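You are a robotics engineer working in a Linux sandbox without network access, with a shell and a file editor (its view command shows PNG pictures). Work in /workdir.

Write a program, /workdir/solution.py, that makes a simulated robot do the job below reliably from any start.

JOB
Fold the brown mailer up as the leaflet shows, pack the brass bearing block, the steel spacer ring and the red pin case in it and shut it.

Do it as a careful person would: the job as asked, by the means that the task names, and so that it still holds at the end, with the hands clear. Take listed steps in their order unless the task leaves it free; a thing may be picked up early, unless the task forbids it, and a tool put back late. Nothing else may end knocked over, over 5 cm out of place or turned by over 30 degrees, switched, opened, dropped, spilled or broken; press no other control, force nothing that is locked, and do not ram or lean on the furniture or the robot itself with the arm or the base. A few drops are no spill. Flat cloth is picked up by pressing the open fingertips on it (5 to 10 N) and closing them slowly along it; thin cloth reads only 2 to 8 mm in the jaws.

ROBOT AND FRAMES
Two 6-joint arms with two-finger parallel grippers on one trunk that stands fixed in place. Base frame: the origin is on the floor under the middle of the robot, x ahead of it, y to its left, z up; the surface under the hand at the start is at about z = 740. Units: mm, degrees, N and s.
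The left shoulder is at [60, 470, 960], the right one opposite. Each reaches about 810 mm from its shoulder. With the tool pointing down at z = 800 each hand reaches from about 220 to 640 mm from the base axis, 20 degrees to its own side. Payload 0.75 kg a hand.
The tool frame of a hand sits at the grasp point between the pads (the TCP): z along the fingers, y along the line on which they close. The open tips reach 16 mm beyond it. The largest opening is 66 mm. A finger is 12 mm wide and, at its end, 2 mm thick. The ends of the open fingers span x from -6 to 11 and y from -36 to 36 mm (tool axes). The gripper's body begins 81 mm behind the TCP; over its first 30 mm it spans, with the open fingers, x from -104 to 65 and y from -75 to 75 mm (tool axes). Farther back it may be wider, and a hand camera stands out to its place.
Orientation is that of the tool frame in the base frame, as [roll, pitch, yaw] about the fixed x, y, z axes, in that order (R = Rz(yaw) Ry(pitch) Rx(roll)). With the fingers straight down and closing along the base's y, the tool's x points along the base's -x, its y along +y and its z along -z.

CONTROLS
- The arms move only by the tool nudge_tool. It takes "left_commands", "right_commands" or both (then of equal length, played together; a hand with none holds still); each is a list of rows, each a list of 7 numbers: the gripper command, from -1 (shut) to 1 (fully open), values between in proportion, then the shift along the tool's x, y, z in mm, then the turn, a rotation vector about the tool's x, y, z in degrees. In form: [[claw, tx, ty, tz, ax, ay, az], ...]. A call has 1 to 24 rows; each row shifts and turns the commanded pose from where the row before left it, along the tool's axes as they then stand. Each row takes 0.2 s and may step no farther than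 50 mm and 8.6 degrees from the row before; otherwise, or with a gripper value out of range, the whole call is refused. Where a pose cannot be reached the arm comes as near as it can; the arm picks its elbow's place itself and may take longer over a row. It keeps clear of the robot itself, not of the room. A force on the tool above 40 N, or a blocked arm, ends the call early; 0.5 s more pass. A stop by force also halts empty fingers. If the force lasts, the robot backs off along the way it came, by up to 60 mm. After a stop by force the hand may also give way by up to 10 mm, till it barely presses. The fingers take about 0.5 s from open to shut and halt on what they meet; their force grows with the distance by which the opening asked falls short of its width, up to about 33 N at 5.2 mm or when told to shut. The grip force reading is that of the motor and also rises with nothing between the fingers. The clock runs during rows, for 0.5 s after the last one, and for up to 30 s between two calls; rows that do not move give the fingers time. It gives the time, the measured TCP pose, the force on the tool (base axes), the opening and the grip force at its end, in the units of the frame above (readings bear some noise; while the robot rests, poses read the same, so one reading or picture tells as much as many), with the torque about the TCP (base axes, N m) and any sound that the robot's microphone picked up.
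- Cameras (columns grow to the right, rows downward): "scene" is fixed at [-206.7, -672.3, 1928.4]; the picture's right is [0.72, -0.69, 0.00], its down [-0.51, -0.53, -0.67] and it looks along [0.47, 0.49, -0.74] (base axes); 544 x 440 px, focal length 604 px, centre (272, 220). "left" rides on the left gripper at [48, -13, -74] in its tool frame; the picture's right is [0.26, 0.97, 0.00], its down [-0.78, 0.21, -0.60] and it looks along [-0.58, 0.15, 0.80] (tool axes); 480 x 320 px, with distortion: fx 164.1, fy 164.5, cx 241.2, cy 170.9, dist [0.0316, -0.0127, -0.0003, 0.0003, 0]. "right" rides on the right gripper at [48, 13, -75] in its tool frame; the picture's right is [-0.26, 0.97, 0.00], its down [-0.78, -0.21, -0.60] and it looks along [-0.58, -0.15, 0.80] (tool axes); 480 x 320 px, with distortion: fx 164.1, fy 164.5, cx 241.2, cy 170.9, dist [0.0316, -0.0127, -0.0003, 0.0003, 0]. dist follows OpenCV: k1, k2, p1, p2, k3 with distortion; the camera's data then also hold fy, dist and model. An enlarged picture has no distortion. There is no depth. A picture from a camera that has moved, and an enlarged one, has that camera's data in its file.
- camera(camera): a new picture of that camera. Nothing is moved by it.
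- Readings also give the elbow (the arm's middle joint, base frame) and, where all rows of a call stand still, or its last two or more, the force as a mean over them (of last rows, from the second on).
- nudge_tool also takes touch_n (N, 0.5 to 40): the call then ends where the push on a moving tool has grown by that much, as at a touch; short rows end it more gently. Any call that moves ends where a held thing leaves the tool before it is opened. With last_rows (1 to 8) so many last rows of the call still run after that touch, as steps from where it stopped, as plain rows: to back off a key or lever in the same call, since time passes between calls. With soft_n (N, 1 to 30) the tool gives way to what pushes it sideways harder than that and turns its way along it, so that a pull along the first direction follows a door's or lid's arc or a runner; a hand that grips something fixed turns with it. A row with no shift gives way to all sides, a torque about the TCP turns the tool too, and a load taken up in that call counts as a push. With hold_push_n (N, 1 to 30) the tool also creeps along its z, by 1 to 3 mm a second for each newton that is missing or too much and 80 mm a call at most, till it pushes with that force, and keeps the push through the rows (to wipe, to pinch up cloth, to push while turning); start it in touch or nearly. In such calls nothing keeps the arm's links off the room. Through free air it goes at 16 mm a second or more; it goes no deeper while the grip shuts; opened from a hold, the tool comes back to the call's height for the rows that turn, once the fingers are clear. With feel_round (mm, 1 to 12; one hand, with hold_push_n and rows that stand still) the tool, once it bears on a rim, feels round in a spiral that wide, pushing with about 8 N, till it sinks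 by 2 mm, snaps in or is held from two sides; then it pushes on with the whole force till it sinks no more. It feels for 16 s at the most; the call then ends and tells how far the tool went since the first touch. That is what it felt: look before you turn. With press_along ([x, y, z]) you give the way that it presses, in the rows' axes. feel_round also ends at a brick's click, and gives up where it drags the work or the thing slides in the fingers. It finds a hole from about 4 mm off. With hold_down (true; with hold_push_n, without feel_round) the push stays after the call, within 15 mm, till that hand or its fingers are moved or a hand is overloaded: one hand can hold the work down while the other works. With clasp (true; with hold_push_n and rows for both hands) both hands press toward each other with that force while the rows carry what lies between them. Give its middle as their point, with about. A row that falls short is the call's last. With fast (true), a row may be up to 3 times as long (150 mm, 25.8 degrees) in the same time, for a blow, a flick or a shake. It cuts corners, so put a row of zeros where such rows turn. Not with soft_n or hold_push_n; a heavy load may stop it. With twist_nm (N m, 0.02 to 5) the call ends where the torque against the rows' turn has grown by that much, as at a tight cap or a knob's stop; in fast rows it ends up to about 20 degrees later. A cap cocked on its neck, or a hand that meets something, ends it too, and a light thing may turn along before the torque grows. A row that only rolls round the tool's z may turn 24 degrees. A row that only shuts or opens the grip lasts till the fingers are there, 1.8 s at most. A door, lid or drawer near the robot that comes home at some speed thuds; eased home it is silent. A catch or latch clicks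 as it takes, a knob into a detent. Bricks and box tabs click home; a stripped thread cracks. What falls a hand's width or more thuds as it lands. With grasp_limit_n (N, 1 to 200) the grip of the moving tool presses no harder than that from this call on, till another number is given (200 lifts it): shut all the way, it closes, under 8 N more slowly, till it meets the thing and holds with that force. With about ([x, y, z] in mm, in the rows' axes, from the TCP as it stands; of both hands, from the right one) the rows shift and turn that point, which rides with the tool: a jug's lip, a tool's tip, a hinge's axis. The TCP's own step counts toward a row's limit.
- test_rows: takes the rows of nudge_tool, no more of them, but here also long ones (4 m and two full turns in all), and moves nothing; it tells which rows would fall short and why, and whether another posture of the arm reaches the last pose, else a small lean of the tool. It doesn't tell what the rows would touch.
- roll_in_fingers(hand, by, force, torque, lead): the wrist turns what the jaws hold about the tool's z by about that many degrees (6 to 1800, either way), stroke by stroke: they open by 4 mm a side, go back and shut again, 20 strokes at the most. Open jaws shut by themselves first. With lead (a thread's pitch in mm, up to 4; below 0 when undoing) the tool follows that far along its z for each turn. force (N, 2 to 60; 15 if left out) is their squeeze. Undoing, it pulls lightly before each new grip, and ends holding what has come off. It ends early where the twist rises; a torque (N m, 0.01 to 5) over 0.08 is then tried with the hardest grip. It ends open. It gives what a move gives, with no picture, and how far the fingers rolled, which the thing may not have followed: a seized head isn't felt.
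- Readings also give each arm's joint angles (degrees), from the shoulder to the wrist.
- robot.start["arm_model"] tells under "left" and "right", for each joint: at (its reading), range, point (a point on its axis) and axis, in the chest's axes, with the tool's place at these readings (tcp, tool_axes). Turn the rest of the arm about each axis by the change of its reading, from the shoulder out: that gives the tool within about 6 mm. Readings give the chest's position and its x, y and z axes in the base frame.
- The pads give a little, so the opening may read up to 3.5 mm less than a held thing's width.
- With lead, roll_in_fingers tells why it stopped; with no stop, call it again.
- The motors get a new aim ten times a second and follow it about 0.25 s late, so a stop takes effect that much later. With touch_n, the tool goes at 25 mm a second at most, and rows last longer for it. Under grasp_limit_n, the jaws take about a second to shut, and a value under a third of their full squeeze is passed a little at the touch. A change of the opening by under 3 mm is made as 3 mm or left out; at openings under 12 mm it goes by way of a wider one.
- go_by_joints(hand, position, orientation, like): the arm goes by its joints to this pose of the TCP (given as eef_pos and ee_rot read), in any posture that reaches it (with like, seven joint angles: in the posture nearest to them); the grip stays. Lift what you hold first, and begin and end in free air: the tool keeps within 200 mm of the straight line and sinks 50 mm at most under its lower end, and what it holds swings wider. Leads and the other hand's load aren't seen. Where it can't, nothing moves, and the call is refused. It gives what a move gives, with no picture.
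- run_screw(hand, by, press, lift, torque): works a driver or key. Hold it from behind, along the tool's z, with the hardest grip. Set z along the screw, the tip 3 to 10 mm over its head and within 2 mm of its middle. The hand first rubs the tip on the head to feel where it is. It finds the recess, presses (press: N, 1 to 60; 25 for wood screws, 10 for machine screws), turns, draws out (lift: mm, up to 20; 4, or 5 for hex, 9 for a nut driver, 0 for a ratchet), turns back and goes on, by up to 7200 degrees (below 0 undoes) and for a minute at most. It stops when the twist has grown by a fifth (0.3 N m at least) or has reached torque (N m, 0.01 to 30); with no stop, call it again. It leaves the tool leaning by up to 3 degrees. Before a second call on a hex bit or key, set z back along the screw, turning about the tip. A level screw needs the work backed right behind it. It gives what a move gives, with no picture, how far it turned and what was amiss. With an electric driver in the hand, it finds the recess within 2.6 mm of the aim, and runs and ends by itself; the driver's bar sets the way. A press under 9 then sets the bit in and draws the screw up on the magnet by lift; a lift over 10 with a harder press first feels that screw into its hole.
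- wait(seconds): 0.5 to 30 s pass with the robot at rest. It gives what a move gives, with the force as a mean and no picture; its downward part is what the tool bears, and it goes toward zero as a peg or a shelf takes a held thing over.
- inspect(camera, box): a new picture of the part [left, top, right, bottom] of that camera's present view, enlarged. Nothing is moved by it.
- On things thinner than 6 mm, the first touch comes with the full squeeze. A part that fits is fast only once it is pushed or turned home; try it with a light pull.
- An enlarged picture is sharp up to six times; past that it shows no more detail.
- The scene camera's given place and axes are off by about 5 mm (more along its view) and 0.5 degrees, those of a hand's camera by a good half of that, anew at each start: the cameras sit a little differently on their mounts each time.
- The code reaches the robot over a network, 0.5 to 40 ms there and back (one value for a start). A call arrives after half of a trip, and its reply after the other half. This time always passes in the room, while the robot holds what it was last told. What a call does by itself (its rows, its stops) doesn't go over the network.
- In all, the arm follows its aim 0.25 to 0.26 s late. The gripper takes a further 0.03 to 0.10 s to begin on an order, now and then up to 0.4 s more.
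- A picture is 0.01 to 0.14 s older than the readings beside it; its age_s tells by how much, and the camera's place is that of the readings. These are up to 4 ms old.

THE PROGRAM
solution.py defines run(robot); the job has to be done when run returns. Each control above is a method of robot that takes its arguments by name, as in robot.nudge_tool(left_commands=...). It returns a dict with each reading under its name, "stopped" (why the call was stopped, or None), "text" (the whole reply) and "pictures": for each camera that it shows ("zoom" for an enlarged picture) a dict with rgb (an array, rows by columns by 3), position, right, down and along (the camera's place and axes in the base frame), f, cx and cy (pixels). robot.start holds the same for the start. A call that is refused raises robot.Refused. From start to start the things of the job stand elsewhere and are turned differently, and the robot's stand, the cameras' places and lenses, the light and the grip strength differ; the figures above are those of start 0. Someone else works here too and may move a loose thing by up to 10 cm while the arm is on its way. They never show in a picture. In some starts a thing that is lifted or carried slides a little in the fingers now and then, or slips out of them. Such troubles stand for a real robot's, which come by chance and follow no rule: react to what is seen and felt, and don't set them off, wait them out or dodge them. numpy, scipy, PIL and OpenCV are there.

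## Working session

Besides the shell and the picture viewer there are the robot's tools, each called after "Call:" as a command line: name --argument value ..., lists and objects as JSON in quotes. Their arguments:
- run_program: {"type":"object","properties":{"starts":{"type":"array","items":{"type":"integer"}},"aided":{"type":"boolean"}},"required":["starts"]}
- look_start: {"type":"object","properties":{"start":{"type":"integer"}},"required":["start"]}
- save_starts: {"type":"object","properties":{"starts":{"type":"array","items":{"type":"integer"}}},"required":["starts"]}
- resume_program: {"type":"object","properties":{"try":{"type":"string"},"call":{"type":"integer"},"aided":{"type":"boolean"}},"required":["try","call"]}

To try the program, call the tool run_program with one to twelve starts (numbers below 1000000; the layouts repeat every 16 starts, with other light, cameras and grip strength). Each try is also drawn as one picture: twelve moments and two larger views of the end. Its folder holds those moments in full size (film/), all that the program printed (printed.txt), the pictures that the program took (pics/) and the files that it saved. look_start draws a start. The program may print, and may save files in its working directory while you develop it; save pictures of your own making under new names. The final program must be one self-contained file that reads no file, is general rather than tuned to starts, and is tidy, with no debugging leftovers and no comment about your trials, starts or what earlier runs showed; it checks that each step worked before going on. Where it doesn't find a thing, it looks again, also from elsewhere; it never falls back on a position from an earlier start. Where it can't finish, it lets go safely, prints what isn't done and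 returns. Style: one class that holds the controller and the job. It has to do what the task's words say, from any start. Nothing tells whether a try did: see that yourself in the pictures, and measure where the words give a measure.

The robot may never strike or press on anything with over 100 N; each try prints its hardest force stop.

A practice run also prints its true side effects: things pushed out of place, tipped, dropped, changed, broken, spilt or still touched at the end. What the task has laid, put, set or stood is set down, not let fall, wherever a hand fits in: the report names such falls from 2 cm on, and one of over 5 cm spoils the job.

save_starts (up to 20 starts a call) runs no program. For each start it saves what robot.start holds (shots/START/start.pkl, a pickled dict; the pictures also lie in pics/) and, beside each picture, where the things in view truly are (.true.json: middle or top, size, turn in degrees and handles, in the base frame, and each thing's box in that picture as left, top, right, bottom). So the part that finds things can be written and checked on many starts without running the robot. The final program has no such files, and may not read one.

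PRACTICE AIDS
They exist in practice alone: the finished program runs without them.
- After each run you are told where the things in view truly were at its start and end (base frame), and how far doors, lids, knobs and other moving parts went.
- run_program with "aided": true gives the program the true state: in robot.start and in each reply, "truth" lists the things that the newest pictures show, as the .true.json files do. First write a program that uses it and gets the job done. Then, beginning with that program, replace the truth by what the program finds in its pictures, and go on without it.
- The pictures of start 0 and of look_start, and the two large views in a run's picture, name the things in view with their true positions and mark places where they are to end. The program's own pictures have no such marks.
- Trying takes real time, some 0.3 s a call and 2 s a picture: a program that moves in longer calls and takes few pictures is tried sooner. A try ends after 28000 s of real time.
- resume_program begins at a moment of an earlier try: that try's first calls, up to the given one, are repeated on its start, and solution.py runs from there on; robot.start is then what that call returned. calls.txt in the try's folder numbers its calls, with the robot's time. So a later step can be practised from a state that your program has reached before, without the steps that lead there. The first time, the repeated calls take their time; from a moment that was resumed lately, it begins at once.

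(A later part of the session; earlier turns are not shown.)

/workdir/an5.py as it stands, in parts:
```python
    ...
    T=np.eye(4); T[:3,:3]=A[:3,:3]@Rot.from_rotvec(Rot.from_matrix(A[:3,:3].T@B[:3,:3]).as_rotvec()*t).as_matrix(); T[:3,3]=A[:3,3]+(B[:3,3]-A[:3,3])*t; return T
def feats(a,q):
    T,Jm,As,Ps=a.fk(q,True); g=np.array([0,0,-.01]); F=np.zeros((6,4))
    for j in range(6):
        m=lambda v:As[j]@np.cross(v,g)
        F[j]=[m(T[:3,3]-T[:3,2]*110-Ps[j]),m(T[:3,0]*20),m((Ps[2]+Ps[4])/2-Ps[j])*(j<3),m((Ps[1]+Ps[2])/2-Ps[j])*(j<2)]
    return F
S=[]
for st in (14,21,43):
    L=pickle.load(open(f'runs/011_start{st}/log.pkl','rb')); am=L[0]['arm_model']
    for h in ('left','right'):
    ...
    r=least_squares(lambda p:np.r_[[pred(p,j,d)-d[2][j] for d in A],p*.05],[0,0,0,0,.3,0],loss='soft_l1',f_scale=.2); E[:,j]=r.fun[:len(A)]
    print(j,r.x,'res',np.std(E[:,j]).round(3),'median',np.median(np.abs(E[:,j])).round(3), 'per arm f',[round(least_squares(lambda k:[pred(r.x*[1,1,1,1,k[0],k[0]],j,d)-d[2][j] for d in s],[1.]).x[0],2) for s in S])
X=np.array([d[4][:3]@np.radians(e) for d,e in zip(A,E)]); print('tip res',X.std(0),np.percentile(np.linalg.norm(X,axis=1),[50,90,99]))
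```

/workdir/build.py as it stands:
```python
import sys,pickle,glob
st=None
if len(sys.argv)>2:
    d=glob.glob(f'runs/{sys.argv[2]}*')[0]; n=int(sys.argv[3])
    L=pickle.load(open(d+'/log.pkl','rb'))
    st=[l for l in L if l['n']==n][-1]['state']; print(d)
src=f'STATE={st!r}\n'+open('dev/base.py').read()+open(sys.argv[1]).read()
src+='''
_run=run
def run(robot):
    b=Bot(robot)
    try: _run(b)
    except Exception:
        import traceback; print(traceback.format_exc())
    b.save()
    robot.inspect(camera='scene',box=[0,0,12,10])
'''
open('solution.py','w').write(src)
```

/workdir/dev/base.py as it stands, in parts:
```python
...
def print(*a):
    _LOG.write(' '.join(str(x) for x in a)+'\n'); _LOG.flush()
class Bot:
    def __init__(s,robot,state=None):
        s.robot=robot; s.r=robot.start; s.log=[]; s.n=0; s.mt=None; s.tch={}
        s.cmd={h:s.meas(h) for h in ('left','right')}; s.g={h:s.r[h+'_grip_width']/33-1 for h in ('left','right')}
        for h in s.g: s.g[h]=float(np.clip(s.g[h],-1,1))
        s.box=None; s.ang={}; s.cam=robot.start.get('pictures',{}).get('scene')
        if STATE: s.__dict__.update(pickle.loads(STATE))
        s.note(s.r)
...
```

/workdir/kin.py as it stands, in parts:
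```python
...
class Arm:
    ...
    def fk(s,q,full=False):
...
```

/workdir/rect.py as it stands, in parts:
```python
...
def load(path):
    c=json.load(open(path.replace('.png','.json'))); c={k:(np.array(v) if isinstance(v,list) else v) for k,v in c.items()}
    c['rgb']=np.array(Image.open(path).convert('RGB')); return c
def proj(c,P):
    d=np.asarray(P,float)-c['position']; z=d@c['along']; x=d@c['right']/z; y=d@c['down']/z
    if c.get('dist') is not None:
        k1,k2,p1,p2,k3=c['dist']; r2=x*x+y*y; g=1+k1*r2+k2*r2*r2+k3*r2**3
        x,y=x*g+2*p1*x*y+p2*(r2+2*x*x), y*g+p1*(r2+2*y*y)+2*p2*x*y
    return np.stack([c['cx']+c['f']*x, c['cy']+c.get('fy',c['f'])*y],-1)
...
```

View /workdir/pics/a.png

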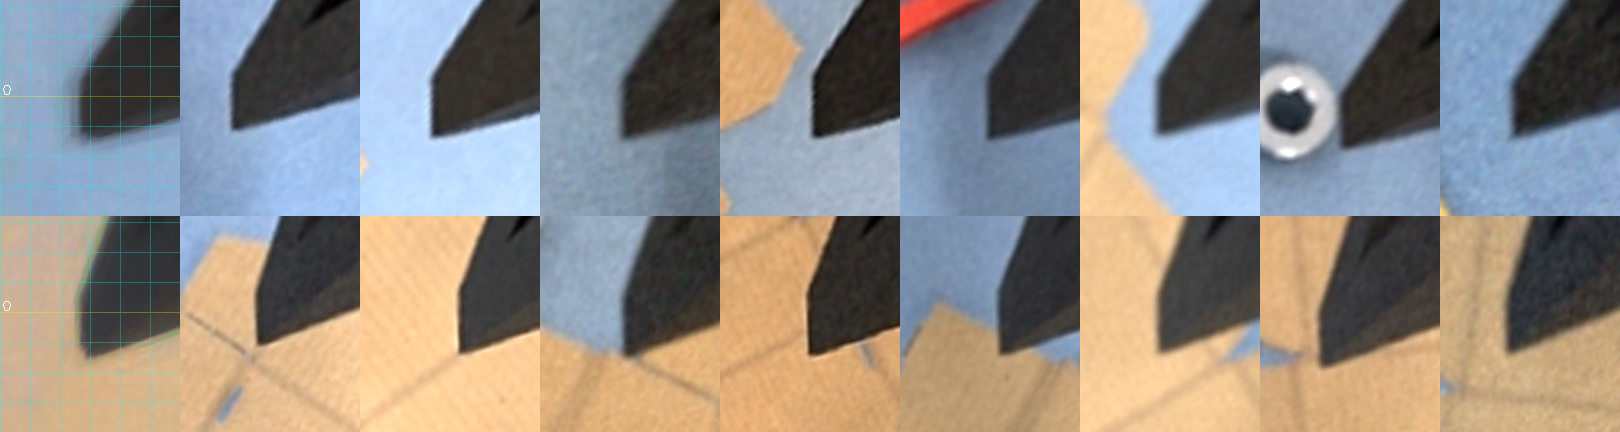

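View /workdir/pics/b.png

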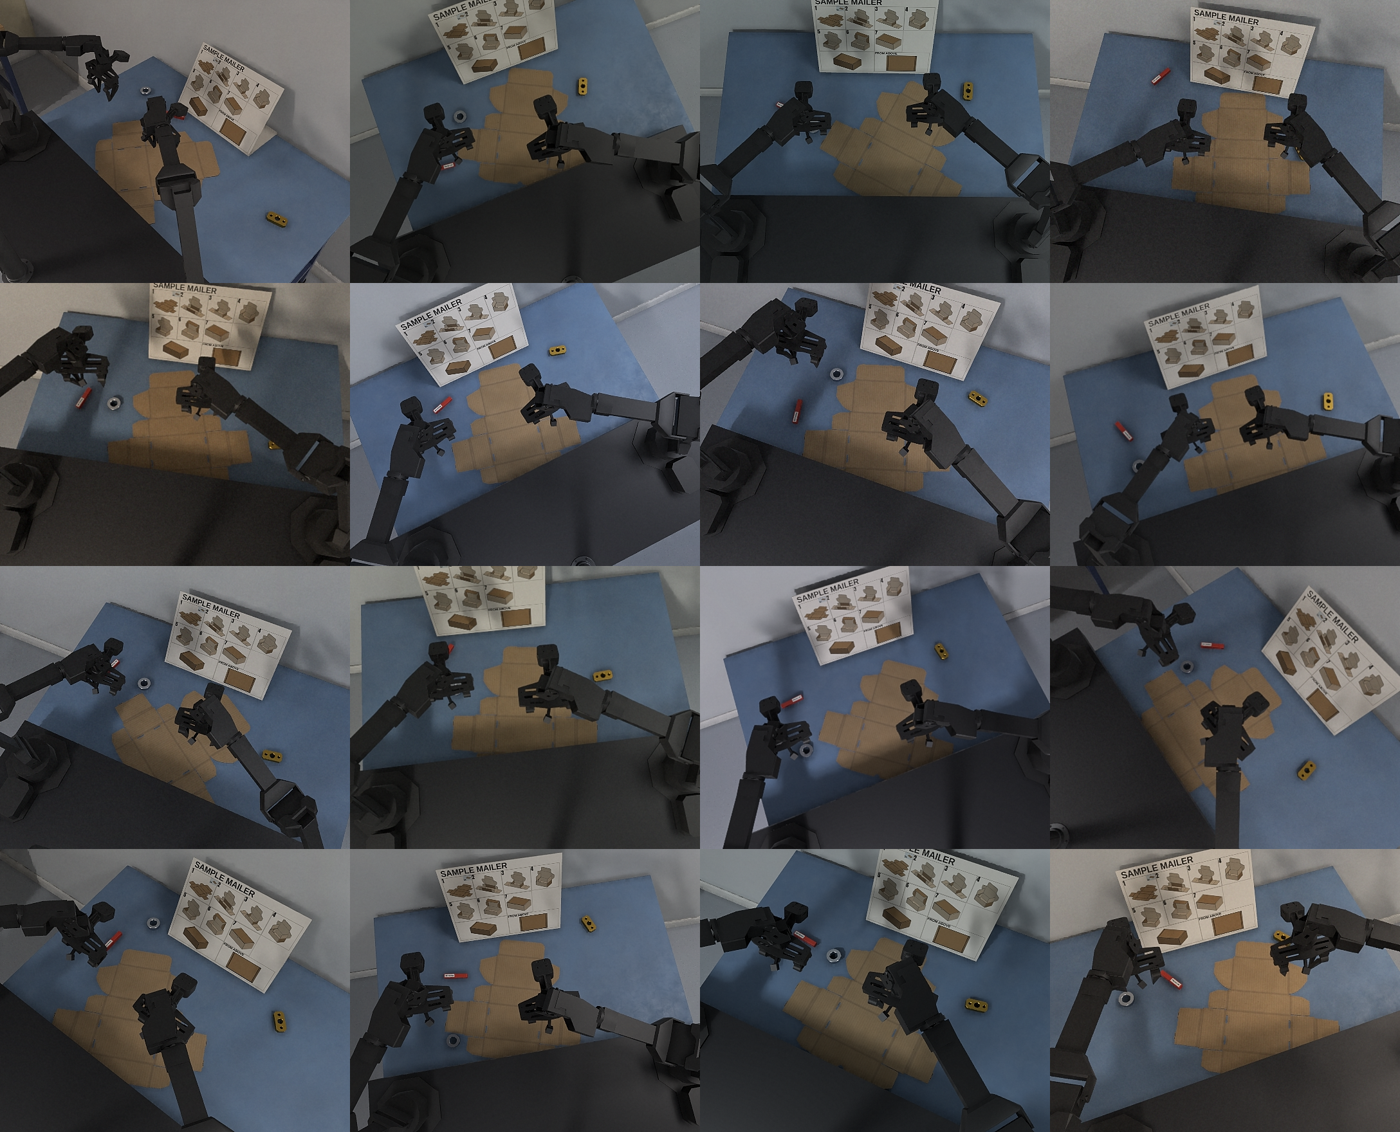

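```bash
cd /workdir
cat > an7.py <<'EOF'
exec(open('an5.py').read().split("def feats")[0]+'''
def feats(a,q):
    T,Jm,As,Ps=a.fk(q,True); g=np.array([0,0,-.01]); F=np.zeros((6,4))
    for j in range(6):
        m=lambda v:As[j]@np.cross(v,g)
        F[j]=[m(T[:3,3]-T[:3,2]*110-Ps[j]),m(Ps[2]-Ps[j])*(j==1),0,0]
    return F
S=[]'''+open('an5.py').read().split("S=[]")[1].replace(", 'per arm f',",",'',0 and "))
import json
am=L[0]['arm_model']['left']; print(np.array(am['range'])[J].tolist())
EOF
python3 an7.py; cat > an8.py <<'EOF'
from rect import *
import glob
np.set_printoptions(precision=2,suppress=True,linewidth=200)
for st in range(16):
    o=''
    for cam in ('scene','left','right'):
        c=load(f'shots/{st}/pics/000_{cam}.png'); f=cv2.GaussianBlur(c['rgb'].astype(np.float32),(0,0),.8); ch=(f[...,0]-f[...,2])/(f[...,0]+f[...,2]+12); v=f.max(-1)
        br=(ch>.13)&(v>45); bl=(ch<-.1)&(v>35); dk=v<32
        g=(f[...,1]-f[...,2])/(f[...,0]-f[...,2]+1e-3)
        P=lambda a,m:np.percentile(a[m],[3,50,97]) if m.sum()>50 else np.zeros(3)
        o+=f' |{cam[0]} br{P(ch,br)} v{P(v,br)[:2].round()} g{P(g,br)[1]:.2f} bl{P(ch,bl)[1]:.2f} dk{P(ch,dk)[1:]}'
    print(st,o)
EOF
python3 an8.py
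```

```text
0 [0.   0.   0.   0.   0.29 0.  ] res 0.161 median 0.102  0
1 [0.16 0.19 0.   0.   0.37 0.37] res 0.16 median 0.1  0
2 [ 0.21 -0.    0.   -0.    0.25  0.51] res 0.212 median 0.132  0
3 [ 0.58 -0.    0.   -0.    0.25  0.17] res 0.388 median 0.176  0
4 [ 0.41  0.    0.   -0.    0.23 -0.51] res 0.231 median 0.158  0
5 [ 0.33  0.    0.   -0.    0.38  0.01] res 0.363 median 0.168  0
tip res [0.96 0.95 0.97] [1.41 2.49 3.7 ]
[[-175.0, 175.0], [-104.0, 70.0], [2.0, 178.0], [-175.0, 175.0], [-105.0, 126.0], [-175.0, 175.0]]
0  |s br[0.13 0.24 0.31] v[65. 95.] g0.51 bl-0.15 dk[0.02 0.05] |l br[0.17 0.22 0.24] v[ 81. 112.] g0.53 bl-0.18 dk[0.01 0.06] |r br[0.14 0.24 0.27] v[ 91. 118.] g0.53 bl-0.14 dk[0.03 0.08]
1  |s br[0.14 0.23 0.29] v[57. 95.] g0.58 bl-0.16 dk[0.   0.04] |l br[0.17 0.28 0.3 ] v[ 77. 111.] g0.54 bl-0.12 dk[0.08 0.15] |r br[0.15 0.29 0.34] v[59. 97.] g0.51 bl-0.11 dk[0.09 0.14]
2  |s br[0.15 0.18 0.25] v[58. 88.] g0.64 bl-0.21 dk[-0.05 -0.02] |l br[0.17 0.23 0.26] v[ 68. 107.] g0.55 bl-0.17 dk[0.01 0.08] |r br[0.16 0.22 0.27] v[ 95. 119.] g0.55 bl-0.15 dk[0.01 0.05]
3  |s br[0.14 0.23 0.29] v[ 60. 102.] g0.54 bl-0.16 dk[0.01 0.05] |l br[0.14 0.25 0.28] v[ 70. 108.] g0.53 bl-0.15 dk[0.05 0.1 ] |r br[0.17 0.21 0.27] v[77. 96.] g0.57 bl-0.17 dk[-0.01  0.06]
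4  |s br[0.15 0.29 0.35] v[ 52. 105.] g0.52 bl-0.11 dk[0.08 0.12] |l br[0.16 0.26 0.27] v[ 89. 110.] g0.59 bl-0.14 dk[0.05 0.11] |r br[0.17 0.29 0.35] v[53. 96.] g0.50 bl-0.11 dk[0.1  0.14]
5  |s br[0.15 0.18 0.24] v[ 75. 117.] g0.52 bl-0.21 dk[-0.04 -0.02] |l br[0.13 0.14 0.16] v[ 99. 133.] g0.61 bl-0.25 dk[-0.08 -0.03] |r br[0.14 0.15 0.17] v[102. 126.] g0.58 bl-0.22 dk[-0.07 -0.04]
6  |s br[0.15 0.2  0.27] v[ 64. 108.] g0.51 bl-0.19 dk[-0.02  0.02] |l br[0.15 0.17 0.23] v[ 70. 105.] g0.59 bl-0.22 dk[-0.05 -0.  ] |r br[0.16 0.2  0.26] v[54. 83.] g0.54 bl-0.18 dk[-0.03  0.02]
7  |s br[0.15 0.21 0.28] v[ 64. 102.] g0.53 bl-0.18 dk[-0.01  0.03] |l br[0.13 0.24 0.27] v[ 86. 128.] g0.50 bl-0.15 dk[0.04 0.1 ] |r br[0.16 0.22 0.26] v[ 74. 109.] g0.53 bl-0.16 dk[0.01 0.06]
8  |s br[0.15 0.2  0.27] v[64. 97.] g0.54 bl-0.19 dk[-0.02  0.02] |l br[0.16 0.18 0.23] v[ 69. 104.] g0.57 bl-0.22 dk[-0.04  0.02] |r br[0.16 0.21 0.24] v[54. 98.] g0.53 bl-0.18 dk[-0.01  0.02]
9  |s br[0.14 0.23 0.3 ] v[60. 93.] g0.58 bl-0.16 dk[0.02 0.05] |l br[0.17 0.22 0.25] v[ 73. 122.] g0.59 bl-0.18 dk[0.01 0.06] |r br[0.15 0.24 0.27] v[51. 78.] g0.57 bl-0.14 dk[0.03 0.08]
10  |s br[0.15 0.19 0.26] v[ 50. 110.] g0.50 bl-0.20 dk[-0.03 -0.  ] |l br[0.16 0.18 0.19] v[ 96. 107.] g0.54 bl-0.21 dk[-0.04  0.02] |r br[0.15 0.16 0.2 ] v[ 48. 104.] g0.56 bl-0.23 dk[-0.06  0.05]
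11  |s br[0.14 0.23 0.29] v[57. 94.] g0.51 bl-0.16 dk[0.   0.03] |l br[0.16 0.22 0.26] v[ 74. 103.] g0.52 bl-0.17 dk[0.01 0.08] |r br[0.15 0.23 0.26] v[70. 90.] g0.50 bl-0.14 dk[0.01 0.07]
12  |s br[0.15 0.22 0.28] v[57. 92.] g0.55 bl-0.17 dk[-0.01  0.02] |l br[0.14 0.25 0.28] v[ 78. 115.] g0.51 bl-0.15 dk[0.04 0.12] |r br[0.15 0.24 0.27] v[75. 92.] g0.51 bl-0.14 dk[0.02 0.08]
13  |s br[0.15 0.22 0.28] v[61. 98.] g0.54 bl-0.17 dk[-0.    0.02] |l br[0.16 0.19 0.21] v[ 70. 101.] g0.59 bl-0.21 dk[-0.03  0.03] |r br[0.15 0.26 0.28] v[70. 98.] g0.49 bl-0.12 dk[0.04 0.09]
14  |s br[0.15 0.19 0.25] v[48. 91.] g0.61 bl-0.21 dk[-0.04 -0.02] |l br[0.16 0.19 0.25] v[64. 97.] g0.57 bl-0.21 dk[-0.03  0.02] |r br[0.16 0.19 0.23] v[51. 97.] g0.60 bl-0.20 dk[-0.03  0.  ]
15  |s br[0.15 0.27 0.33] v[ 79. 121.] g0.52 bl-0.13 dk[0.06 0.09] |l br[0.15 0.28 0.31] v[ 85. 145.] g0.53 bl-0.11 dk[0.08 0.13] |r br[0.16 0.27 0.33] v[ 92. 128.] g0.53 bl-0.12 dk[0.06 0.1 ]
```

```bash
mkdir -p /workdir/src && cd /workdir && cat > src/a_head.py <<'EOF'
"""Fold a roll-end mailer, pack three parts in it and shut it, with two soft arms."""
import cv2
import numpy as np
from scipy.ndimage import map_coordinates
from scipy.optimize import least_squares
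from scipy.spatial.transform import Rotation

TABLE = 740.0
CARD = 2.9
HANDS = ("left", "right")
SIDE = {"left": 1, "right": -1}
OTHER = {"left": "right", "right": "left"}
X, Y, Z = np.eye(3)

# Arm. Poses are those of the middle of the shut fingertips, which lies at TIP in the tool frame.
TIP = np.array([2.5, 0.0, 16.0])
JOINTS = [0, 1, 3, 4, 5, 6]
SAG = np.array([0, 0.16, 0.21, 0.58, 0.41, 0.3]) / 100  # degrees per mm of the hand's lever
ELBOW_SAG = 0.19 / 100
FRICTION = np.array([0.29, 0.37, 0.25, 0.25, 0.2, 0.38])  # degrees
LOAD_FRICTION = np.array([0, 0.37, 0.51, 0.17, 0, 0])  # share of the sag
# Outline (x, |y|) of the open fingertips for the finger far from and near to the hand's camera.
FINGER_ENDS = ([(-9.0, 37.7), (-2.7, 33.3), (7.6, 33.3), (5.7, 41.5)],
               [(-9.0, 35.5), (-2.5, 33.2), (7.8, 33.7), (5.0, 41.5)])


def make_panels():
    """The blank in the mailer's frame (x to the lid, y to the left): parent, hinge point, axis, outline."""
    def strip(x0, x1, y0, y1):
        return [(x0, y0), (x1, y0), (x1, y1), (x0, y1)]

    ear = [(69.5, 105), (69.5, 164), (73, 167.3), (122, 167.3), (135, 142), (137, 105)]
    wing = [(142, 97.3), (144, 112), (152, 127), (168, 144), (196, 161), (240, 161), (262, 97.3)]
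    tuck = [(268.8, 92.5), (318, 92.5), (331, 87), (336, 74)]
    panels = {"floor": (None, None, None, strip(-66.5, 66.5, -108.3, 108.3)),
              "front": ("floor", -66.5 * X, Y, strip(-139.8, -66.5, -105.5, 105.5)),
              "back": ("floor", 66.5 * X, -Y, strip(66.5, 139.8, -105.5, 105.5)),
              "lid": ("back", 139.8 * X, -Y, strip(139.8, 268.8, -97.5, 97.5)),
              "tuck": ("lid", 268.8 * X, -Y, tuck + [(x, -y) for x, y in tuck[::-1]])}
    for hand, s in SIDE.items():
        for name, parent, hinge, outline in (
                ("front ear", "front", 104.8, [(-x, y) for x, y in ear]),
                ("back ear", "back", 104.8, ear),
                ("wing", "lid", 97.3, wing),
                ("outer", "floor", 108.3, strip(-68, 68, 108.3, 181.3)),
                ("top", hand + " outer", 181.3, strip(-64, 64, 181.3, 188.1)),
                ("inner", hand + " top", 188.1, [(-64, 188.1), (64, 188.1), (61, 260), (-61, 260)])):
            panels[f"{hand} {name}"] = (parent, s * hinge * Y, s * X, [(x, s * y) for x, y in outline])
    return panels


PANELS = make_panels()
HINGES = list(PANELS)[1:]


def sin(degrees):
    return np.sin(np.radians(degrees))


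def cos(degrees):
    return np.cos(np.radians(degrees))


def unit(v):
    return np.asarray(v, float) / np.linalg.norm(v, axis=-1, keepdims=True)


def frame(rotation=np.eye(3), origin=(0, 0, 0)):
    pose = np.eye(4)
    pose[:3, :3], pose[:3, 3] = rotation, origin
    return pose


def rotation(vector):
    """Matrix of a rotation vector in degrees."""
    return cv2.Rodrigues(np.radians(np.asarray(vector, float)))[0]


def rotation_vector(matrix):
    return Rotation.from_matrix(matrix[:3, :3]).as_rotvec(degrees=True)


def turn(axis, degrees, point=np.zeros(3)):
    """The motion that turns about an axis through a point."""
    matrix = rotation(np.multiply(axis, degrees))
    return frame(matrix, point - matrix @ point)


def nudge(six):
    return frame(rotation(six[3:]), six[:3])


def carry(pose, points):
    return np.asarray(points, float) @ pose[:3, :3].T + pose[:3, 3]


def blend(a, b, share):
    return frame(a[:3, :3] @ rotation(share * rotation_vector(a[:3, :3].T @ b[:3, :3])),
                 a[:3, 3] + share * (b[:3, 3] - a[:3, 3]))


def along_outline(corners, spacing, closed=True):
    """Points spread along a polygon in the plane z = 0, and its direction at each."""
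    corners = np.c_[np.array(corners, float), np.zeros(len(corners))]
    points, ways = [], []
    for a, b in list(zip(corners, np.roll(corners, -1, 0)))[:None if closed else -1]:
        count = max(1, round(np.linalg.norm(b - a) / spacing))
        points += [a + (b - a) * k / count for k in range(count)]
        ways += [unit(b - a)] * count
    return np.array(points), np.array(ways)


class Trouble(Exception):
    """A step did not work."""


class Packer:
    def __init__(self, robot):
        self.robot = robot
        self.now = robot.start
        chest = frame(np.array(self.now["chest axes"]).T, self.now["chest position"])
        self.arm = {}
        for hand in HANDS:
            model = self.now["arm_model"][hand]
            tool = frame(Rotation.from_matrix(np.array(model["tool_axes"]).T).as_matrix(), model["tcp"])
            self.arm[hand] = {"zero": np.array(model["at"])[JOINTS], "range": np.array(model["range"])[JOINTS],
                              "points": carry(chest, np.array(model["point"])[JOINTS]), "tool": chest @ tool,
                              "axes": unit(np.array(model["axis"])[JOINTS]) @ chest[:3, :3].T}
        self.offset = {hand: np.zeros(6) for hand in HANDS}  # true less read joint angles
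        self.tip = {hand: TIP.copy() for hand in HANDS}
        self.mount = {camera: np.zeros(6) for camera in HANDS + ("scene",)}  # errors of the cameras' places
        self.cast = {}  # the table's hue in each camera
        self.grip = {hand: self.now[hand + "_grip_width"] for hand in HANDS}
        self.goal, self.aim, self.sent, self.play, self.trim = {}, {}, {}, {}, {}
        for hand in HANDS:
            self.accept(hand)
        self.shape = dict.fromkeys(["x", "y", "yaw"] + HINGES, 0.0)
        rims = [along_outline(panel[3], 6) for panel in PANELS.values()]
        self.rim = np.vstack([points for points, _ in rims])
        self.rim_way = np.vstack([ways for _, ways in rims])
        self.rim_panel = np.concatenate([np.full(len(points), k) for k, (points, _) in enumerate(rims)])

EOF
cat > src/b_arm.py <<'EOF'
    # ------------------------------------------------------------------ arms

    def chain(self, hand, angles):
        """The tool's frame and the joints' axes and points at these joint angles."""
        arm, pose, axes, points = self.arm[hand], np.eye(4), [], []
        for axis, point, angle in zip(arm["axes"], arm["points"], angles - arm["zero"]):
            axes.append(pose[:3, :3] @ axis)
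            points.append(carry(pose, point))
            pose = pose @ turn(axis, angle, point)
        return pose @ arm["tool"], np.array(axes), np.array(points)

    def solve(self, hand, pose, angles):
        """True joint angles near the given ones that put the fingertips at a pose, and the miss in mm."""
        for _ in range(40):
            tool, axes, points = self.chain(hand, angles)
            tip = carry(tool, self.tip[hand])
            miss = np.r_[pose[:3, 3] - tip, 3 * rotation_vector(pose[:3, :3] @ tool[:3, :3].T)]
            if np.linalg.norm(miss) < 0.05:
                break
            slopes = np.r_[np.radians(np.cross(axes, tip - points)).T, 3 * axes.T]
            step = np.linalg.solve(slopes.T @ slopes + 0.01 * np.eye(6), slopes.T @ miss)
            angles = np.clip(angles + step * min(1, 15 / np.abs(step).max()), *self.arm[hand]["range"].T)
        return angles, np.linalg.norm(miss)

    def read_angles(self, hand):
        return np.array(self.now[hand + "_joint angles"])[JOINTS]

    def where(self, hand):
        """The fingertips' measured pose."""
        return self.chain(hand, self.read_angles(hand) + self.offset[hand])[0] @ frame(origin=self.tip[hand])

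    def accept(self, hand):
        """Take the pose where the hand has come to rest as its command."""
        self.goal[hand] = self.read_angles(hand) + self.offset[hand]
        self.aim[hand] = self.where(hand)
        self.sent[hand] = self.chain(hand, self.read_angles(hand))[0]
        self.play[hand], self.trim[hand] = np.zeros(6), np.zeros(6)

    def command(self, hand, angles):
        """Joint angles to ask for, so that the arm reaches these in spite of its sag and friction."""
        step = angles - self.goal[hand]
        self.goal[hand] = angles
        self.play[hand] = np.clip(self.play[hand] + step / 0.25, -1, 1)
        self.trim[hand] *= np.exp(-np.abs(step) / 12)
        tool, axes, points = self.chain(hand, angles)
        sag = SAG * (axes * np.cross(Z, carry(tool, -110 * Z) - points)).sum(1)
        sag[1] += ELBOW_SAG * axes[1] @ np.cross(Z, points[2] - points[1])
        drag = (FRICTION + LOAD_FRICTION * np.abs(sag)) * self.play[hand]
        return angles - self.offset[hand] - sag + drag + self.trim[hand]

    def call(self, control, **arguments):
        reply = getattr(self.robot, control)(**arguments)
        if "left_eef_pos" in reply:
            self.now = reply
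        return reply

    def swing(self, hand, pose):
        """Go through free air by the joints, to the posture with the least twisted wrist."""
        heading = np.degrees(np.arctan2(abs(pose[1, 3] - self.arm[hand]["points"][0, 1]), pose[0, 3]))
        found = [self.solve(hand, pose, np.array([heading, 20, 100, twist, 55, roll]))
                 for twist in (0, 70) for roll in (-100, 0, 100)]
        found = [angles for angles, miss in found if miss < 1]
        if not found:
            raise Trouble(f"the {hand} arm does not reach {pose[:3, 3].round()}")
        angles = min(found, key=lambda q: abs(q[3]) + 0.3 * abs(q[5]) + 500 * (q[4] < 0))
        asked = self.command(hand, angles)
        self.aim[hand], self.sent[hand] = pose, self.chain(hand, asked)[0]
        reply = self.call("go_by_joints", hand=hand, position=self.sent[hand][:3, 3].tolist(),
                          orientation=Rotation.from_matrix(self.sent[hand][:3, :3]).as_euler("xyz", True).tolist(),
                          like=np.insert(asked, 2, 0).tolist())
        if reply["stopped"]:
            self.accept(hand)
            raise Trouble(f"the {hand} arm was stopped: {reply['stopped']}")

    def move(self, paths, grips=None, mm=32, degrees=6.5, rest=0, **options):
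        """Lead the fingertips straight through poses, given by hand, at so many mm and degrees a row.

        grips gives openings in mm by hand, and rest a number of still rows at the end.
        """
        self.grip.update(grips or {})
        paths = {hand: [] for hand in grips or {}} | {hand: np.reshape(path, (-1, 4, 4)) for hand, path in paths.items()}
        legs = max(1, *map(len, paths.values()))
        steps = []
        for leg in range(legs):
            ends = {hand: (self.aim[hand], path[leg] if leg < len(path) else self.aim[hand])
                    for hand, path in paths.items()}
            count = int(1 + max(max(np.linalg.norm((b - a)[:3, 3]) / mm,
                                    np.linalg.norm(rotation_vector(a[:3, :3].T @ b[:3, :3])) / degrees)
                                for a, b in ends.values()) - 1e-6)
            for k in range(max(count, 1)):
                steps.append({hand: blend(a, b, (k + 1) / max(count, 1)) for hand, (a, b) in ends.items()})
            self.aim.update(steps[-1])
        rows = {hand: [] for hand in paths}
        for step in steps + steps[-1:] * rest:
            targets = {}
            for hand, pose in step.items():
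                angles, miss = self.solve(hand, pose, self.goal[hand])
                self.note_miss(hand, miss)
                targets[hand] = self.chain(hand, self.command(hand, angles))[0]
            shifts = [np.linalg.inv(self.sent[hand]) @ targets[hand] for hand in step]
            parts = 1 + int(max(max(np.linalg.norm(s[:3, 3]) / 49, np.linalg.norm(rotation_vector(s)) / 8.5) for s in shifts))
            for hand, target in targets.items():
                for part in range(parts, 0, -1):
                    pose = blend(self.sent[hand], target, 1 / part)
                    shift = np.linalg.inv(self.sent[hand]) @ pose
                    self.sent[hand] = pose
                    claw = float(np.clip(self.grip[hand] / 33 - 1, -1, 1))
                    rows[hand].append([claw, *shift[:3, 3].tolist(), *rotation_vector(shift).tolist()])
        for first in range(0, len(rows[hand]), 24):
            reply = self.call("nudge_tool", **{h + "_commands": rows[h][first:first + 24] for h in rows}, **options)
            if reply["stopped"]:
                for hand in rows:
                    self.accept(hand)
                raise Trouble(f"a move was stopped: {reply['stopped']}")

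    def note_miss(self, hand, miss):
        pass

    def settle(self, *hands, within=1.0):
        """In free air, work off what the hands still lag behind their aims."""
        for _ in range(3):
            late = [h for h in hands if np.linalg.norm((self.where(h) - self.aim[h])[:3, 3]) > within]
            if not late:
                return
            for hand in late:
                lag = self.goal[hand] - self.offset[hand] - self.read_angles(hand)
                lag[np.abs(lag) < 0.07] = 0
                self.trim[hand] += np.where(lag * self.play[hand] > 0, np.clip(lag, -1.5, 1.5), 0.4 * lag)
                self.play[hand] = np.where(lag != 0, np.sign(lag), self.play[hand])
            self.move({hand: self.aim[hand] for hand in late})

    def shifted(self, hand, way):
        """The hand's aim, shifted along the mailer's axes."""
        return frame(origin=self.box[:3, :3] @ np.asarray(way, float)) @ self.aim[hand]

    def pose(self, point, back, x=None, y=None, at=(0, 0, 0), within=None):
        """A fingertip pose in the mailer's frame, or within another.

        back runs from the fingertips to the wrist, x or y is near that axis of the tool,
        and at is the place on the hand (tool axes) that comes to lie at the point.
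        """
        z = -unit(back)
        y = unit(np.cross(z, x) if y is None else np.cross(np.cross(z, y), z))
        matrix = np.c_[np.cross(y, z), y, z]
        return (self.box if within is None else within) @ frame(matrix, point - matrix @ np.asarray(at, float))

    @property
    def box(self):
        return self.base_of(self.shape)

    @staticmethod
    def base_of(shape):
        return frame(rotation(shape["yaw"] * Z), (shape["x"], shape["y"], TABLE))

EOF
cat > src/c_see.py <<'EOF'
    # ---------------------------------------------------------------- vision

    def view(self, camera, zoom_on=None, half=300):
        """Take a picture, free of distortion; of the scene, enlarged round a point if one is given."""
        if zoom_on is None:
            shot = self.call("camera", camera=camera)["pictures"][camera]
        else:
            whole = self.robot.start["pictures"][camera]
            ray = np.asarray(zoom_on) - whole["position"]
            scale = whole["f"] / (ray @ whole["along"])
            middle = np.array([whole["cx"] + scale * ray @ whole["right"], whole["cy"] + scale * ray @ whole["down"]])
            size = np.array(whole["rgb"].shape[1::-1], float)
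            span = size / 2 * min(1, 2 * half * scale / size[1])
            middle = np.clip(middle, span, size - span)
            shot = self.call("inspect", camera=camera, box=[*(middle - span), *(middle + span)])["pictures"]["zoom"]
        return self.develop(camera, shot)

    def develop(self, camera, shot):
        """Work out a picture's warmth (0 on the table, 1 on the card) and which pixels show which."""
        lens = np.array([[shot["f"], 0, shot["cx"] - 0.5], [0, shot.get("fy") or shot["f"], shot["cy"] - 0.5], [0, 0, 1]])
        rgb = np.asarray(shot["rgb"], np.uint8)
        if shot.get("dist") is not None:
            rgb = cv2.undistort(rgb, lens, np.array(shot["dist"], float))
        light = np.log(cv2.GaussianBlur(rgb.astype(np.float32), (0, 0), 0.7) + 6)
        hue, lit = light[..., 0] - light[..., 2], light.max(2) > np.log(40)
        bluish = hue[lit & (hue < self.cast.get(camera, -0.3) + 0.17)]
        if bluish.size > 0.05 * hue.size or camera not in self.cast:
            self.cast[camera] = float(np.median(bluish)) if bluish.size else -0.35
        warmth = (hue - self.cast[camera]) / 0.8
        card = lit & (warmth > 0.77) & (warmth < 1.45)
        table = lit & (warmth < 0.22)
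        return {"camera": camera, "lens": lens, "light": light, "warmth": warmth, "card": card, "table": table,
                "vote": card.astype(np.float32) - table,
                "given": frame(np.array([shot["right"], shot["down"], shot["along"]]).T, shot["position"]),
                "angles": self.read_angles(camera) if camera in HANDS else None}

    def eye(self, view, offset=None, mount=None):
        """The true place of a picture's camera."""
        camera = view["camera"]
        pose = view["given"] @ nudge(self.mount[camera] if mount is None else mount)
        if camera in HANDS:
            true = view["angles"] + (self.offset[camera] if offset is None else offset)
            pose = self.chain(camera, true)[0] @ np.linalg.inv(self.chain(camera, view["angles"])[0]) @ pose
        return pose

    @staticmethod
    def project(view, eye, points):
        """Pixels and depths of points."""
        local = (points - eye[:3, 3]) @ eye[:3, :3] @ view["lens"].T
        return local[..., :2] / np.maximum(local[..., 2:], 1), local[..., 2]

    def panel_frames(self, shape):
        frames = {"floor": self.base_of(shape) @ frame(origin=CARD / 2 * Z)}
        for name in HINGES:
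            parent, point, axis, _ = PANELS[name]
            frames[name] = frames[parent] @ turn(axis, shape[name], point)
        return frames

    def edges(self, shape):
        """The rims of both faces of all panels, and the rims' directions, in the base frame."""
        frames = np.array(list(self.panel_frames(shape).values()))[self.rim_panel, :3]
        middle = np.einsum("nij,nj->ni", frames[..., :3], self.rim) + frames[..., 3]
        face = frames[..., 2] * (CARD / 2 - 0.2)
        return np.stack([middle + face, middle - face]), np.einsum("nij,nj->ni", frames[..., :3], self.rim_way)

    def silhouette(self, view, eye, rims):
        pixels, depth = self.project(view, eye, rims)
        mask = np.zeros(view["vote"].shape, np.uint8)
        pixels = np.round(pixels * 8).astype(np.int32)
        for k in range(len(PANELS)):
            seen = pixels[(depth > 20) & (self.rim_panel == k)]
            if len(seen) > 2:
                cv2.fillConvexPoly(mask, cv2.convexHull(seen), 1, cv2.LINE_8, 3)
        return mask

    def overlap(self, views, eyes, shape):
        """How well the mailer's silhouettes cover the card's colour and spare the table's."""
        rims = self.edges(shape)[0]
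        return sum(float(view["vote"].ravel() @ self.silhouette(view, eye, rims).ravel()) for view, eye in zip(views, eyes))

    @staticmethod
    def climb(score, x, steps, rounds=4):
        """Raise a score by steps along each coordinate, halving them from round to round."""
        x, best = np.array(x, float), score(x)
        for level in range(rounds):
            for _ in range(8):
                before = best
                for k in np.flatnonzero(steps):
                    for sign in (1, -1):
                        trial = x.copy()
                        trial[k] += sign * steps[k] / 2 ** level
                        value = score(trial)
                        if value > best:
                            x, best = trial, value
                            break
                if best == before:
                    break
        return x

    @staticmethod
    def find_steps(image, pixels, normals, width, inner, outer):
        """Where the image falls, from over inner to under outer, along normals near the pixels."""
        taps = np.arange(-width - 3, width + 3.01, 0.5)
        spots = pixels[:, None] + normals[:, None] * taps[:, None]
        values = map_coordinates(image, [spots[..., 1], spots[..., 0]], order=1, cval=np.nan)
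        fall = np.nan_to_num(values[:, 4:-8] - values[:, 8:-4])
        fall *= (values[:, :-12] > inner) & (values[:, 12:] < outer)
        peak, rows = np.clip(fall.argmax(1), 1, fall.shape[1] - 2), np.arange(len(pixels))
        a, b, c = fall[rows, peak - 1], fall[rows, peak], fall[rows, peak + 1]
        shift = taps[6 + peak] + np.clip(0.25 * (a - c) / np.minimum(a - 2 * b + c, -1e-6), -0.3, 0.3) * (a * c > 0)
        return (b > 0.2) & (b >= np.maximum(a, c)), pixels + normals * shift[:, None]

    def match(self, view, eye, shape, width):
        """Pair points of the mailer's silhouette with the card's edges in a picture."""
        rims, ways = self.edges(shape)
        mask = self.silhouette(view, eye, rims)
        pixels, depth = self.project(view, eye, rims)
        tangent = self.project(view, eye, rims[0] + ways)[0] - pixels[0]
        normals = unit(tangent[:, ::-1] * (1, -1) + 1e-9)
        inside = [map_coordinates(mask, (pixels.mean(0) + reach * normals).T[::-1], order=0, cval=2)
                  for sign in (1, -1) for reach in [sign * (2 + np.abs(((pixels[0] - pixels[1]) * normals).sum(1, keepdims=True)) / 2)]]
        index = np.flatnonzero((inside[0] + inside[1] == 1) & (depth.min(0) > 30))
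        normals = normals[index] * np.where(inside[0][index], -1, 1)[:, None]
        face = (((pixels[1] - pixels[0])[index] * normals).sum(1) > 0).astype(int)
        found, spots = self.find_steps(view["warmth"], pixels[face, index], normals, width, 0.72, 0.3)
        return face[found], index[found], spots[found], normals[found]

    def refine(self, views, build, x, mean, spread, widths):
        """Fit the numbers x, from which build makes the cameras' places and the mailer's shape, to the edges.

        Gives the numbers, their standard deviations and the count of edge points that fit.
        """
        for width in widths:
            eyes, shape = build(x)
            pairs = [self.match(view, eye, shape, width) for view, eye in zip(views, eyes)]

            def misses(x):
                eyes, shape = build(x)
                rims = self.edges(shape)[0]
                return np.concatenate([((self.project(view, eye, rims[face, index])[0] - spots) * normals).sum(1)
                                       for view, eye, (face, index, spots, normals) in zip(views, eyes, pairs)])

            for _ in range(3):
                miss = misses(x)
                slopes = np.array([misses(x + step) - miss for step in np.eye(len(x)) * 0.02]).T / 0.02
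                weight = 0.5 / (1 + (miss / (width / 3.5)) ** 2) ** 2
                normal = slopes.T * weight @ slopes + np.diag(spread ** -2.0)
                x = x - np.linalg.solve(normal, slopes.T @ (weight * miss) + (x - mean) / spread ** 2)
        return x, np.sqrt(np.diag(np.linalg.inv(normal))), int((np.abs(miss) < 1).sum())

    def search_blank(self, view):
        """Where the flat blank lies in a picture of the whole table."""
        cell, reach = 4, 360
        grid = np.stack(np.meshgrid(np.arange(-300, 1200, cell), np.arange(-900, 900, cell), indexing="ij"), -1)
        pixels = self.project(view, self.eye(view), np.dstack([grid, np.full(grid.shape[:2], TABLE)]))[0]
        plan = cv2.remap(view["vote"], pixels.astype(np.float32), None, cv2.INTER_LINEAR)
        best = (0, None)
        for yaw in range(-180, 180, 4):
            stencil = np.zeros((2 * reach // cell,) * 2, np.uint8)
            for *_, outline in PANELS.values():
                corners = (np.array(outline) @ rotation(yaw * Z)[:2, :2].T + reach) / cell
                cv2.fillConvexPoly(stencil, np.round(corners[:, ::-1] * 8).astype(np.int32), 1, cv2.LINE_8, 3)
            _, score, _, (j, i) = cv2.minMaxLoc(cv2.matchTemplate(plan, stencil.astype(np.float32), cv2.TM_CCORR))
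            if score > max(best[0], 0.4 * stencil.sum()):
                best = (score, dict(zip(("x", "y", "yaw"), [*(grid[i, j] + float(reach)), float(yaw)])))
        return best[1]

    def fit_mailer(self, views, **spreads):
        """Update the mailer's place and the named hinges from pictures; gives their standard deviations."""
        spreads = {"x": 12, "y": 12, "yaw": 4} | spreads
        names, eyes = list(spreads), [self.eye(view) for view in views]
        mean, spread = np.array([self.shape[name] for name in names], float), np.array(list(spreads.values()), float)

        def build(x):
            return eyes, self.shape | dict(zip(names, x))

        x = self.climb(lambda x: self.overlap(views, *build(x)) - 8 * (((x - mean) / spread) ** 2).sum(),
                       mean, np.where(spread > 3, spread, 0), 3)
        x, doubt, count = self.refine(views, build, x, mean, spread, (7, 4, 2.5))
        if count < 40:
            raise Trouble("the mailer is not to be seen")
        self.shape.update(zip(names, x.tolist()))
        return dict(zip(names, doubt))

    def calibrate(self, views):
        """Find the joints' offsets and the cameras' errors from pictures of the flat blank."""
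        def build(x, views=views):
            offset, mount = dict(zip(HANDS, x[3:15].reshape(2, 6))), dict(zip(self.mount, x[15:].reshape(3, 6)))
            return ([self.eye(view, offset.get(view["camera"]), mount[view["camera"]]) for view in views],
                    self.shape | dict(zip(("x", "y", "yaw"), x)))

        spread = np.array([50, 50, 10] + [1, 0.5, 0.5, 2.5, 2, 4] * 2 + [4, 4, 4, 0.4, 0.4, 0.4] * 2 + [5, 5, 9, 0.5, 0.5, 0.5])
        mean = np.r_[self.shape["x"], self.shape["y"], self.shape["yaw"], np.zeros(30)]
        x = mean
        for k, hand in enumerate(HANDS):
            own, steps = [view for view in views if view["camera"] == hand], np.zeros(33)
            steps[3 + 6 * k:9 + 6 * k], steps[15 + 6 * k:18 + 6 * k] = (1, 0, 0.5, 3, 2, 4), 5
            x = self.climb(lambda x: self.overlap(own, *build(x, own)) - 50 * (((x - mean) / spread) ** 2).sum(), x, steps, 2)
        x, _, count = self.refine(views, build, x, mean, spread, (14, 9, 5, 3, 2))
        if count < 60 * len(views):
            raise Trouble("the blank's outline does not fit the pictures")
        self.offset, self.mount = dict(zip(HANDS, x[3:15].reshape(2, 6))), dict(zip(self.mount, x[15:].reshape(3, 6)))
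        self.shape.update(zip(("x", "y", "yaw"), x.tolist()))
        for hand in HANDS:
            self.tip[hand] = TIP + self.find_fingertips([view for view in views if view["camera"] == hand])
            self.goal[hand] = self.read_angles(hand) + self.offset[hand]
            self.aim[hand] = self.where(hand)

    def find_fingertips(self, views):
        """How far the open fingertips lie off their nominal place, as their hand's camera sees them."""
        view, hand = views[0], views[0]["camera"]
        dark = -np.max([view["light"].max(2) for view in views], 0)
        eye = np.linalg.inv(self.chain(hand, view["angles"] + self.offset[hand])[0]) @ self.eye(view)
        points, outward = [], []
        for sign, outline in zip((SIDE[hand], -SIDE[hand]), FINGER_ENDS):
            rim, ways = along_outline(outline, 1, closed=False)
            points.append(rim * (1, sign, 1) + TIP[2] * Z)
            outward.append(np.cross(ways, Z) * (1, sign, 1))
        points, outward, shift = np.vstack(points), np.vstack(outward), self.mount[hand][:3] @ eye[:3, :3].T / 2
        for width in (12, 7, 4, 2):
            pixels = self.project(view, eye, points + shift)[0]
            tangent = self.project(view, eye, points + shift + np.cross(Z, outward))[0] - pixels
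            normals = unit(tangent[:, ::-1] * (1, -1))
            normals *= np.sign((normals * (self.project(view, eye, points + shift + outward)[0] - pixels)).sum(1))[:, None]
            found, spots = self.find_steps(dark, pixels, normals, width, -np.log(60), -np.log(60))
            shift = least_squares(lambda s: np.r_[((self.project(view, eye, points + s)[0] - spots) * normals).sum(1)[found], s / 2],
                                  shift, loss="soft_l1", f_scale=0.5).x
        return shift

EOF
cat > t_cal.py <<'EOF'
import pickle,glob,time,sys
exec(''.join(open(f'src/{n}.py').read() for n in ('a_head','b_arm','c_see')))
from rect import load
np.set_printoptions(precision=1,suppress=True,linewidth=200)
class R: pass
for st in (14,21,43):
    L=pickle.load(open(f'runs/011_start{st}/log.pkl','rb')); r=R(); r.start=L[0]; P=Packer(r)
    def view(f):
        c=load(f); h='left' if 'left' in f else 'right' if 'right' in f else 'scene'
        if h!='scene':
            P.now=min([l for l in L[5:] if h+'_eef_pos' in l],key=lambda l:np.linalg.norm(np.array(l[h+'_eef_pos'])+Rotation.from_euler('xyz',l[h+'_ee_rot'],degrees=True).apply([48,-13 if h=='left' else 13,-74.5])-c['position']))
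        return P.develop(h,c)
    d=f'runs/011_start{st}/pics/'; t=time.time()
    P.shape.update(P.search_blank(view(d+'003_scene.png'))); print(st,[round(P.shape[k],1) for k in ('x','y','yaw')],time.time()-t)
    z=view(d+'004_zoom.png'); P.fit_mailer([z]); print([round(P.shape[k],1) for k in ('x','y','yaw')],time.time()-t); s0=dict(P.shape)
    fs={h:sorted(glob.glob(d+f'0[0-9][0-9]_{h}.png'))[1:] for h in HANDS}
    for sl in (slice(0,12),slice(0,4),slice(4,8),slice(8,12)):
        P.shape=dict(s0); t=time.time(); P.calibrate([z]+[view(f) for h in HANDS for f in fs[h][sl]])
        o=''
        for h in HANDS:
            o+=f' {P.offset[h]} tip{P.tip[h]-TIP}'+''.join(str(carry(np.linalg.inv(P.box),carry(P.chain(h,np.array(q)+P.offset[h])[0],P.tip[h]))) for q in ([45,30,80,0,70,45],))
        print('  ',np.array([P.shape[k] for k in ('x','y','yaw')]),o,round(time.time()-t,1))
EOF
python3 t_cal.py
```

```text
14 [np.float64(324.0), np.float64(-16.0), 0.0] 0.15238428115844727
[325.6, -13.1, -1.5] 0.20564794540405273
   [321.8  -8.9  -1.8]  [ 0.1  0.1 -0.1  0.1 -0.3 -0.3] tip[-0.1  0.8 -0.9][ 73.6 138.6 131.8] [ 0.1  0.  -0.4 -0.6  0.6 -2.5] tip[-0.3  0.6  1.9][  82.1 -116.9  131.4] 3.9
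   [320.6  -9.7  -1.7]  [ 0.3  0.1 -0.1  0.3 -0.3 -0.2] tip[-0.1  1.3 -1.2][ 73.1 138.4 132.4] [ 0.2 -0.  -0.3 -0.7  0.5 -2.4] tip[-0.2  0.1  1.4][  82.4 -116.7  131.5] 1.4
   [320.5  -8.4  -1.7]  [-0.1  0.2 -0.   0.1 -0.4 -0.3] tip[ 2.2 -0.  -0.6][ 73.4 138.1 130.6] [ 0.3 -0.  -0.4 -0.5  0.7 -2.5] tip[-0.6  0.2  1.6][  82.3 -117.3  132.3] 1.4
   [320.5  -8.9  -1.7]  [-0.1  0.2 -0.2 -0.1 -0.2 -0.3] tip[ 1.7 -0.2  0.6][ 74.6 138.8 130.4] [ 0.3 -0.1 -0.2 -0.5  0.5 -2.5] tip[ 0.2 -1.   3.1][  81.5 -118.2  130.8] 1.4
21 [np.float64(304.0), np.float64(32.0), -12.0] 0.1195993423461914
[303.3, 29.0, -12.4] 0.1618514060974121
   [301.   19.9 -12.5]  [ 0.4  0.2  0.1 -1.7 -0.3  0.7] tip[ 1.4 -0.8 -0.6][ 73.2 127.5 130.2] [ 1.5  0.2 -0.2 -3.8 -0.8 -4.7] tip[ 0.7 -0.6  1.7][ 130.1 -121.3  129.5] 3.7
   [302.   18.5 -12.6]  [ 0.5  0.2 -0.1 -1.6 -0.4  0.6] tip[ 1.1 -0.8  0.4][ 72.6 127.8 129.7] [ 1.4 -0.   0.  -3.8 -0.8 -4.7] tip[ 0.3 -1.   1.9][ 130.7 -121.5  130.3] 1.3
   [301.3  20.9 -12.6]  [ 0.2  0.2  0.1 -1.8 -0.4  0.5] tip[ 1.7 -1.5 -1. ][ 73.8 127.5 130.3] [ 1.6  0.2 -0.2 -3.8 -0.7 -4.5] tip[-0.4 -0.3  1.6][ 130.3 -121.3  129.7] 1.4
   [301.6  19.8 -12.5]  [ 0.4  0.1  0.1 -1.7 -0.3  0.8] tip[ 1.6 -0.5  0.3][ 72.4 127.5 130.4] [ 1.5  0.2  0.  -3.7 -1.  -4.8] tip[-0.2  0.   1.1][ 130.  -120.7  129.3] 1.4
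43 [np.float64(308.0), np.float64(36.0), 0.0] 0.11942481994628906
[308.7, 41.0, -1.6] 0.16522479057312012
   [307.3  44.6  -2.5]  [ 1.3  0.2 -0.2 -2.7 -1.5 -0.6] tip[ 1.7 -0.7  0.3][ 90.5  80.8 130.4] [-1.3  0.  -0.5  2.6  1.7 -4.4] tip[ 2.  -0.6  0.1][  96.5 -173.4  134. ] 3.9
   [303.7  46.   -2.4]  [ 1.3  0.2  0.  -2.7 -1.5 -0.6] tip[ 4.6 -1.3 -0.7][ 90.6  79.8 130.2] [-1.1 -0.  -0.3  2.7  1.7 -4.4] tip[ 3.4 -0.  -0. ][  96.3 -173.4  134. ] 1.3
   [305.9  46.1  -2.2]  [ 1.2  0.1 -0.  -2.5 -1.5 -0.6] tip[ 4.1 -0.8 -0.3][ 90.   80.  131.1] [-1.3  0.2 -0.6  2.7  1.9 -4.8] tip[ 1.9 -0.3  0.1][  96.8 -175.   133.1] 1.5
   [305.   46.4  -2.2]  [ 0.9 -0.   0.1 -2.8 -1.6 -0.8] tip[ 5.4 -0.9  1.4][ 91.2  82.3 129.5] [-0.9 -0.1 -0.4  2.7  1.6 -4.3] tip[ 1.4 -2.2  0.2][  96.  -174.2  134.7] 1.6
```

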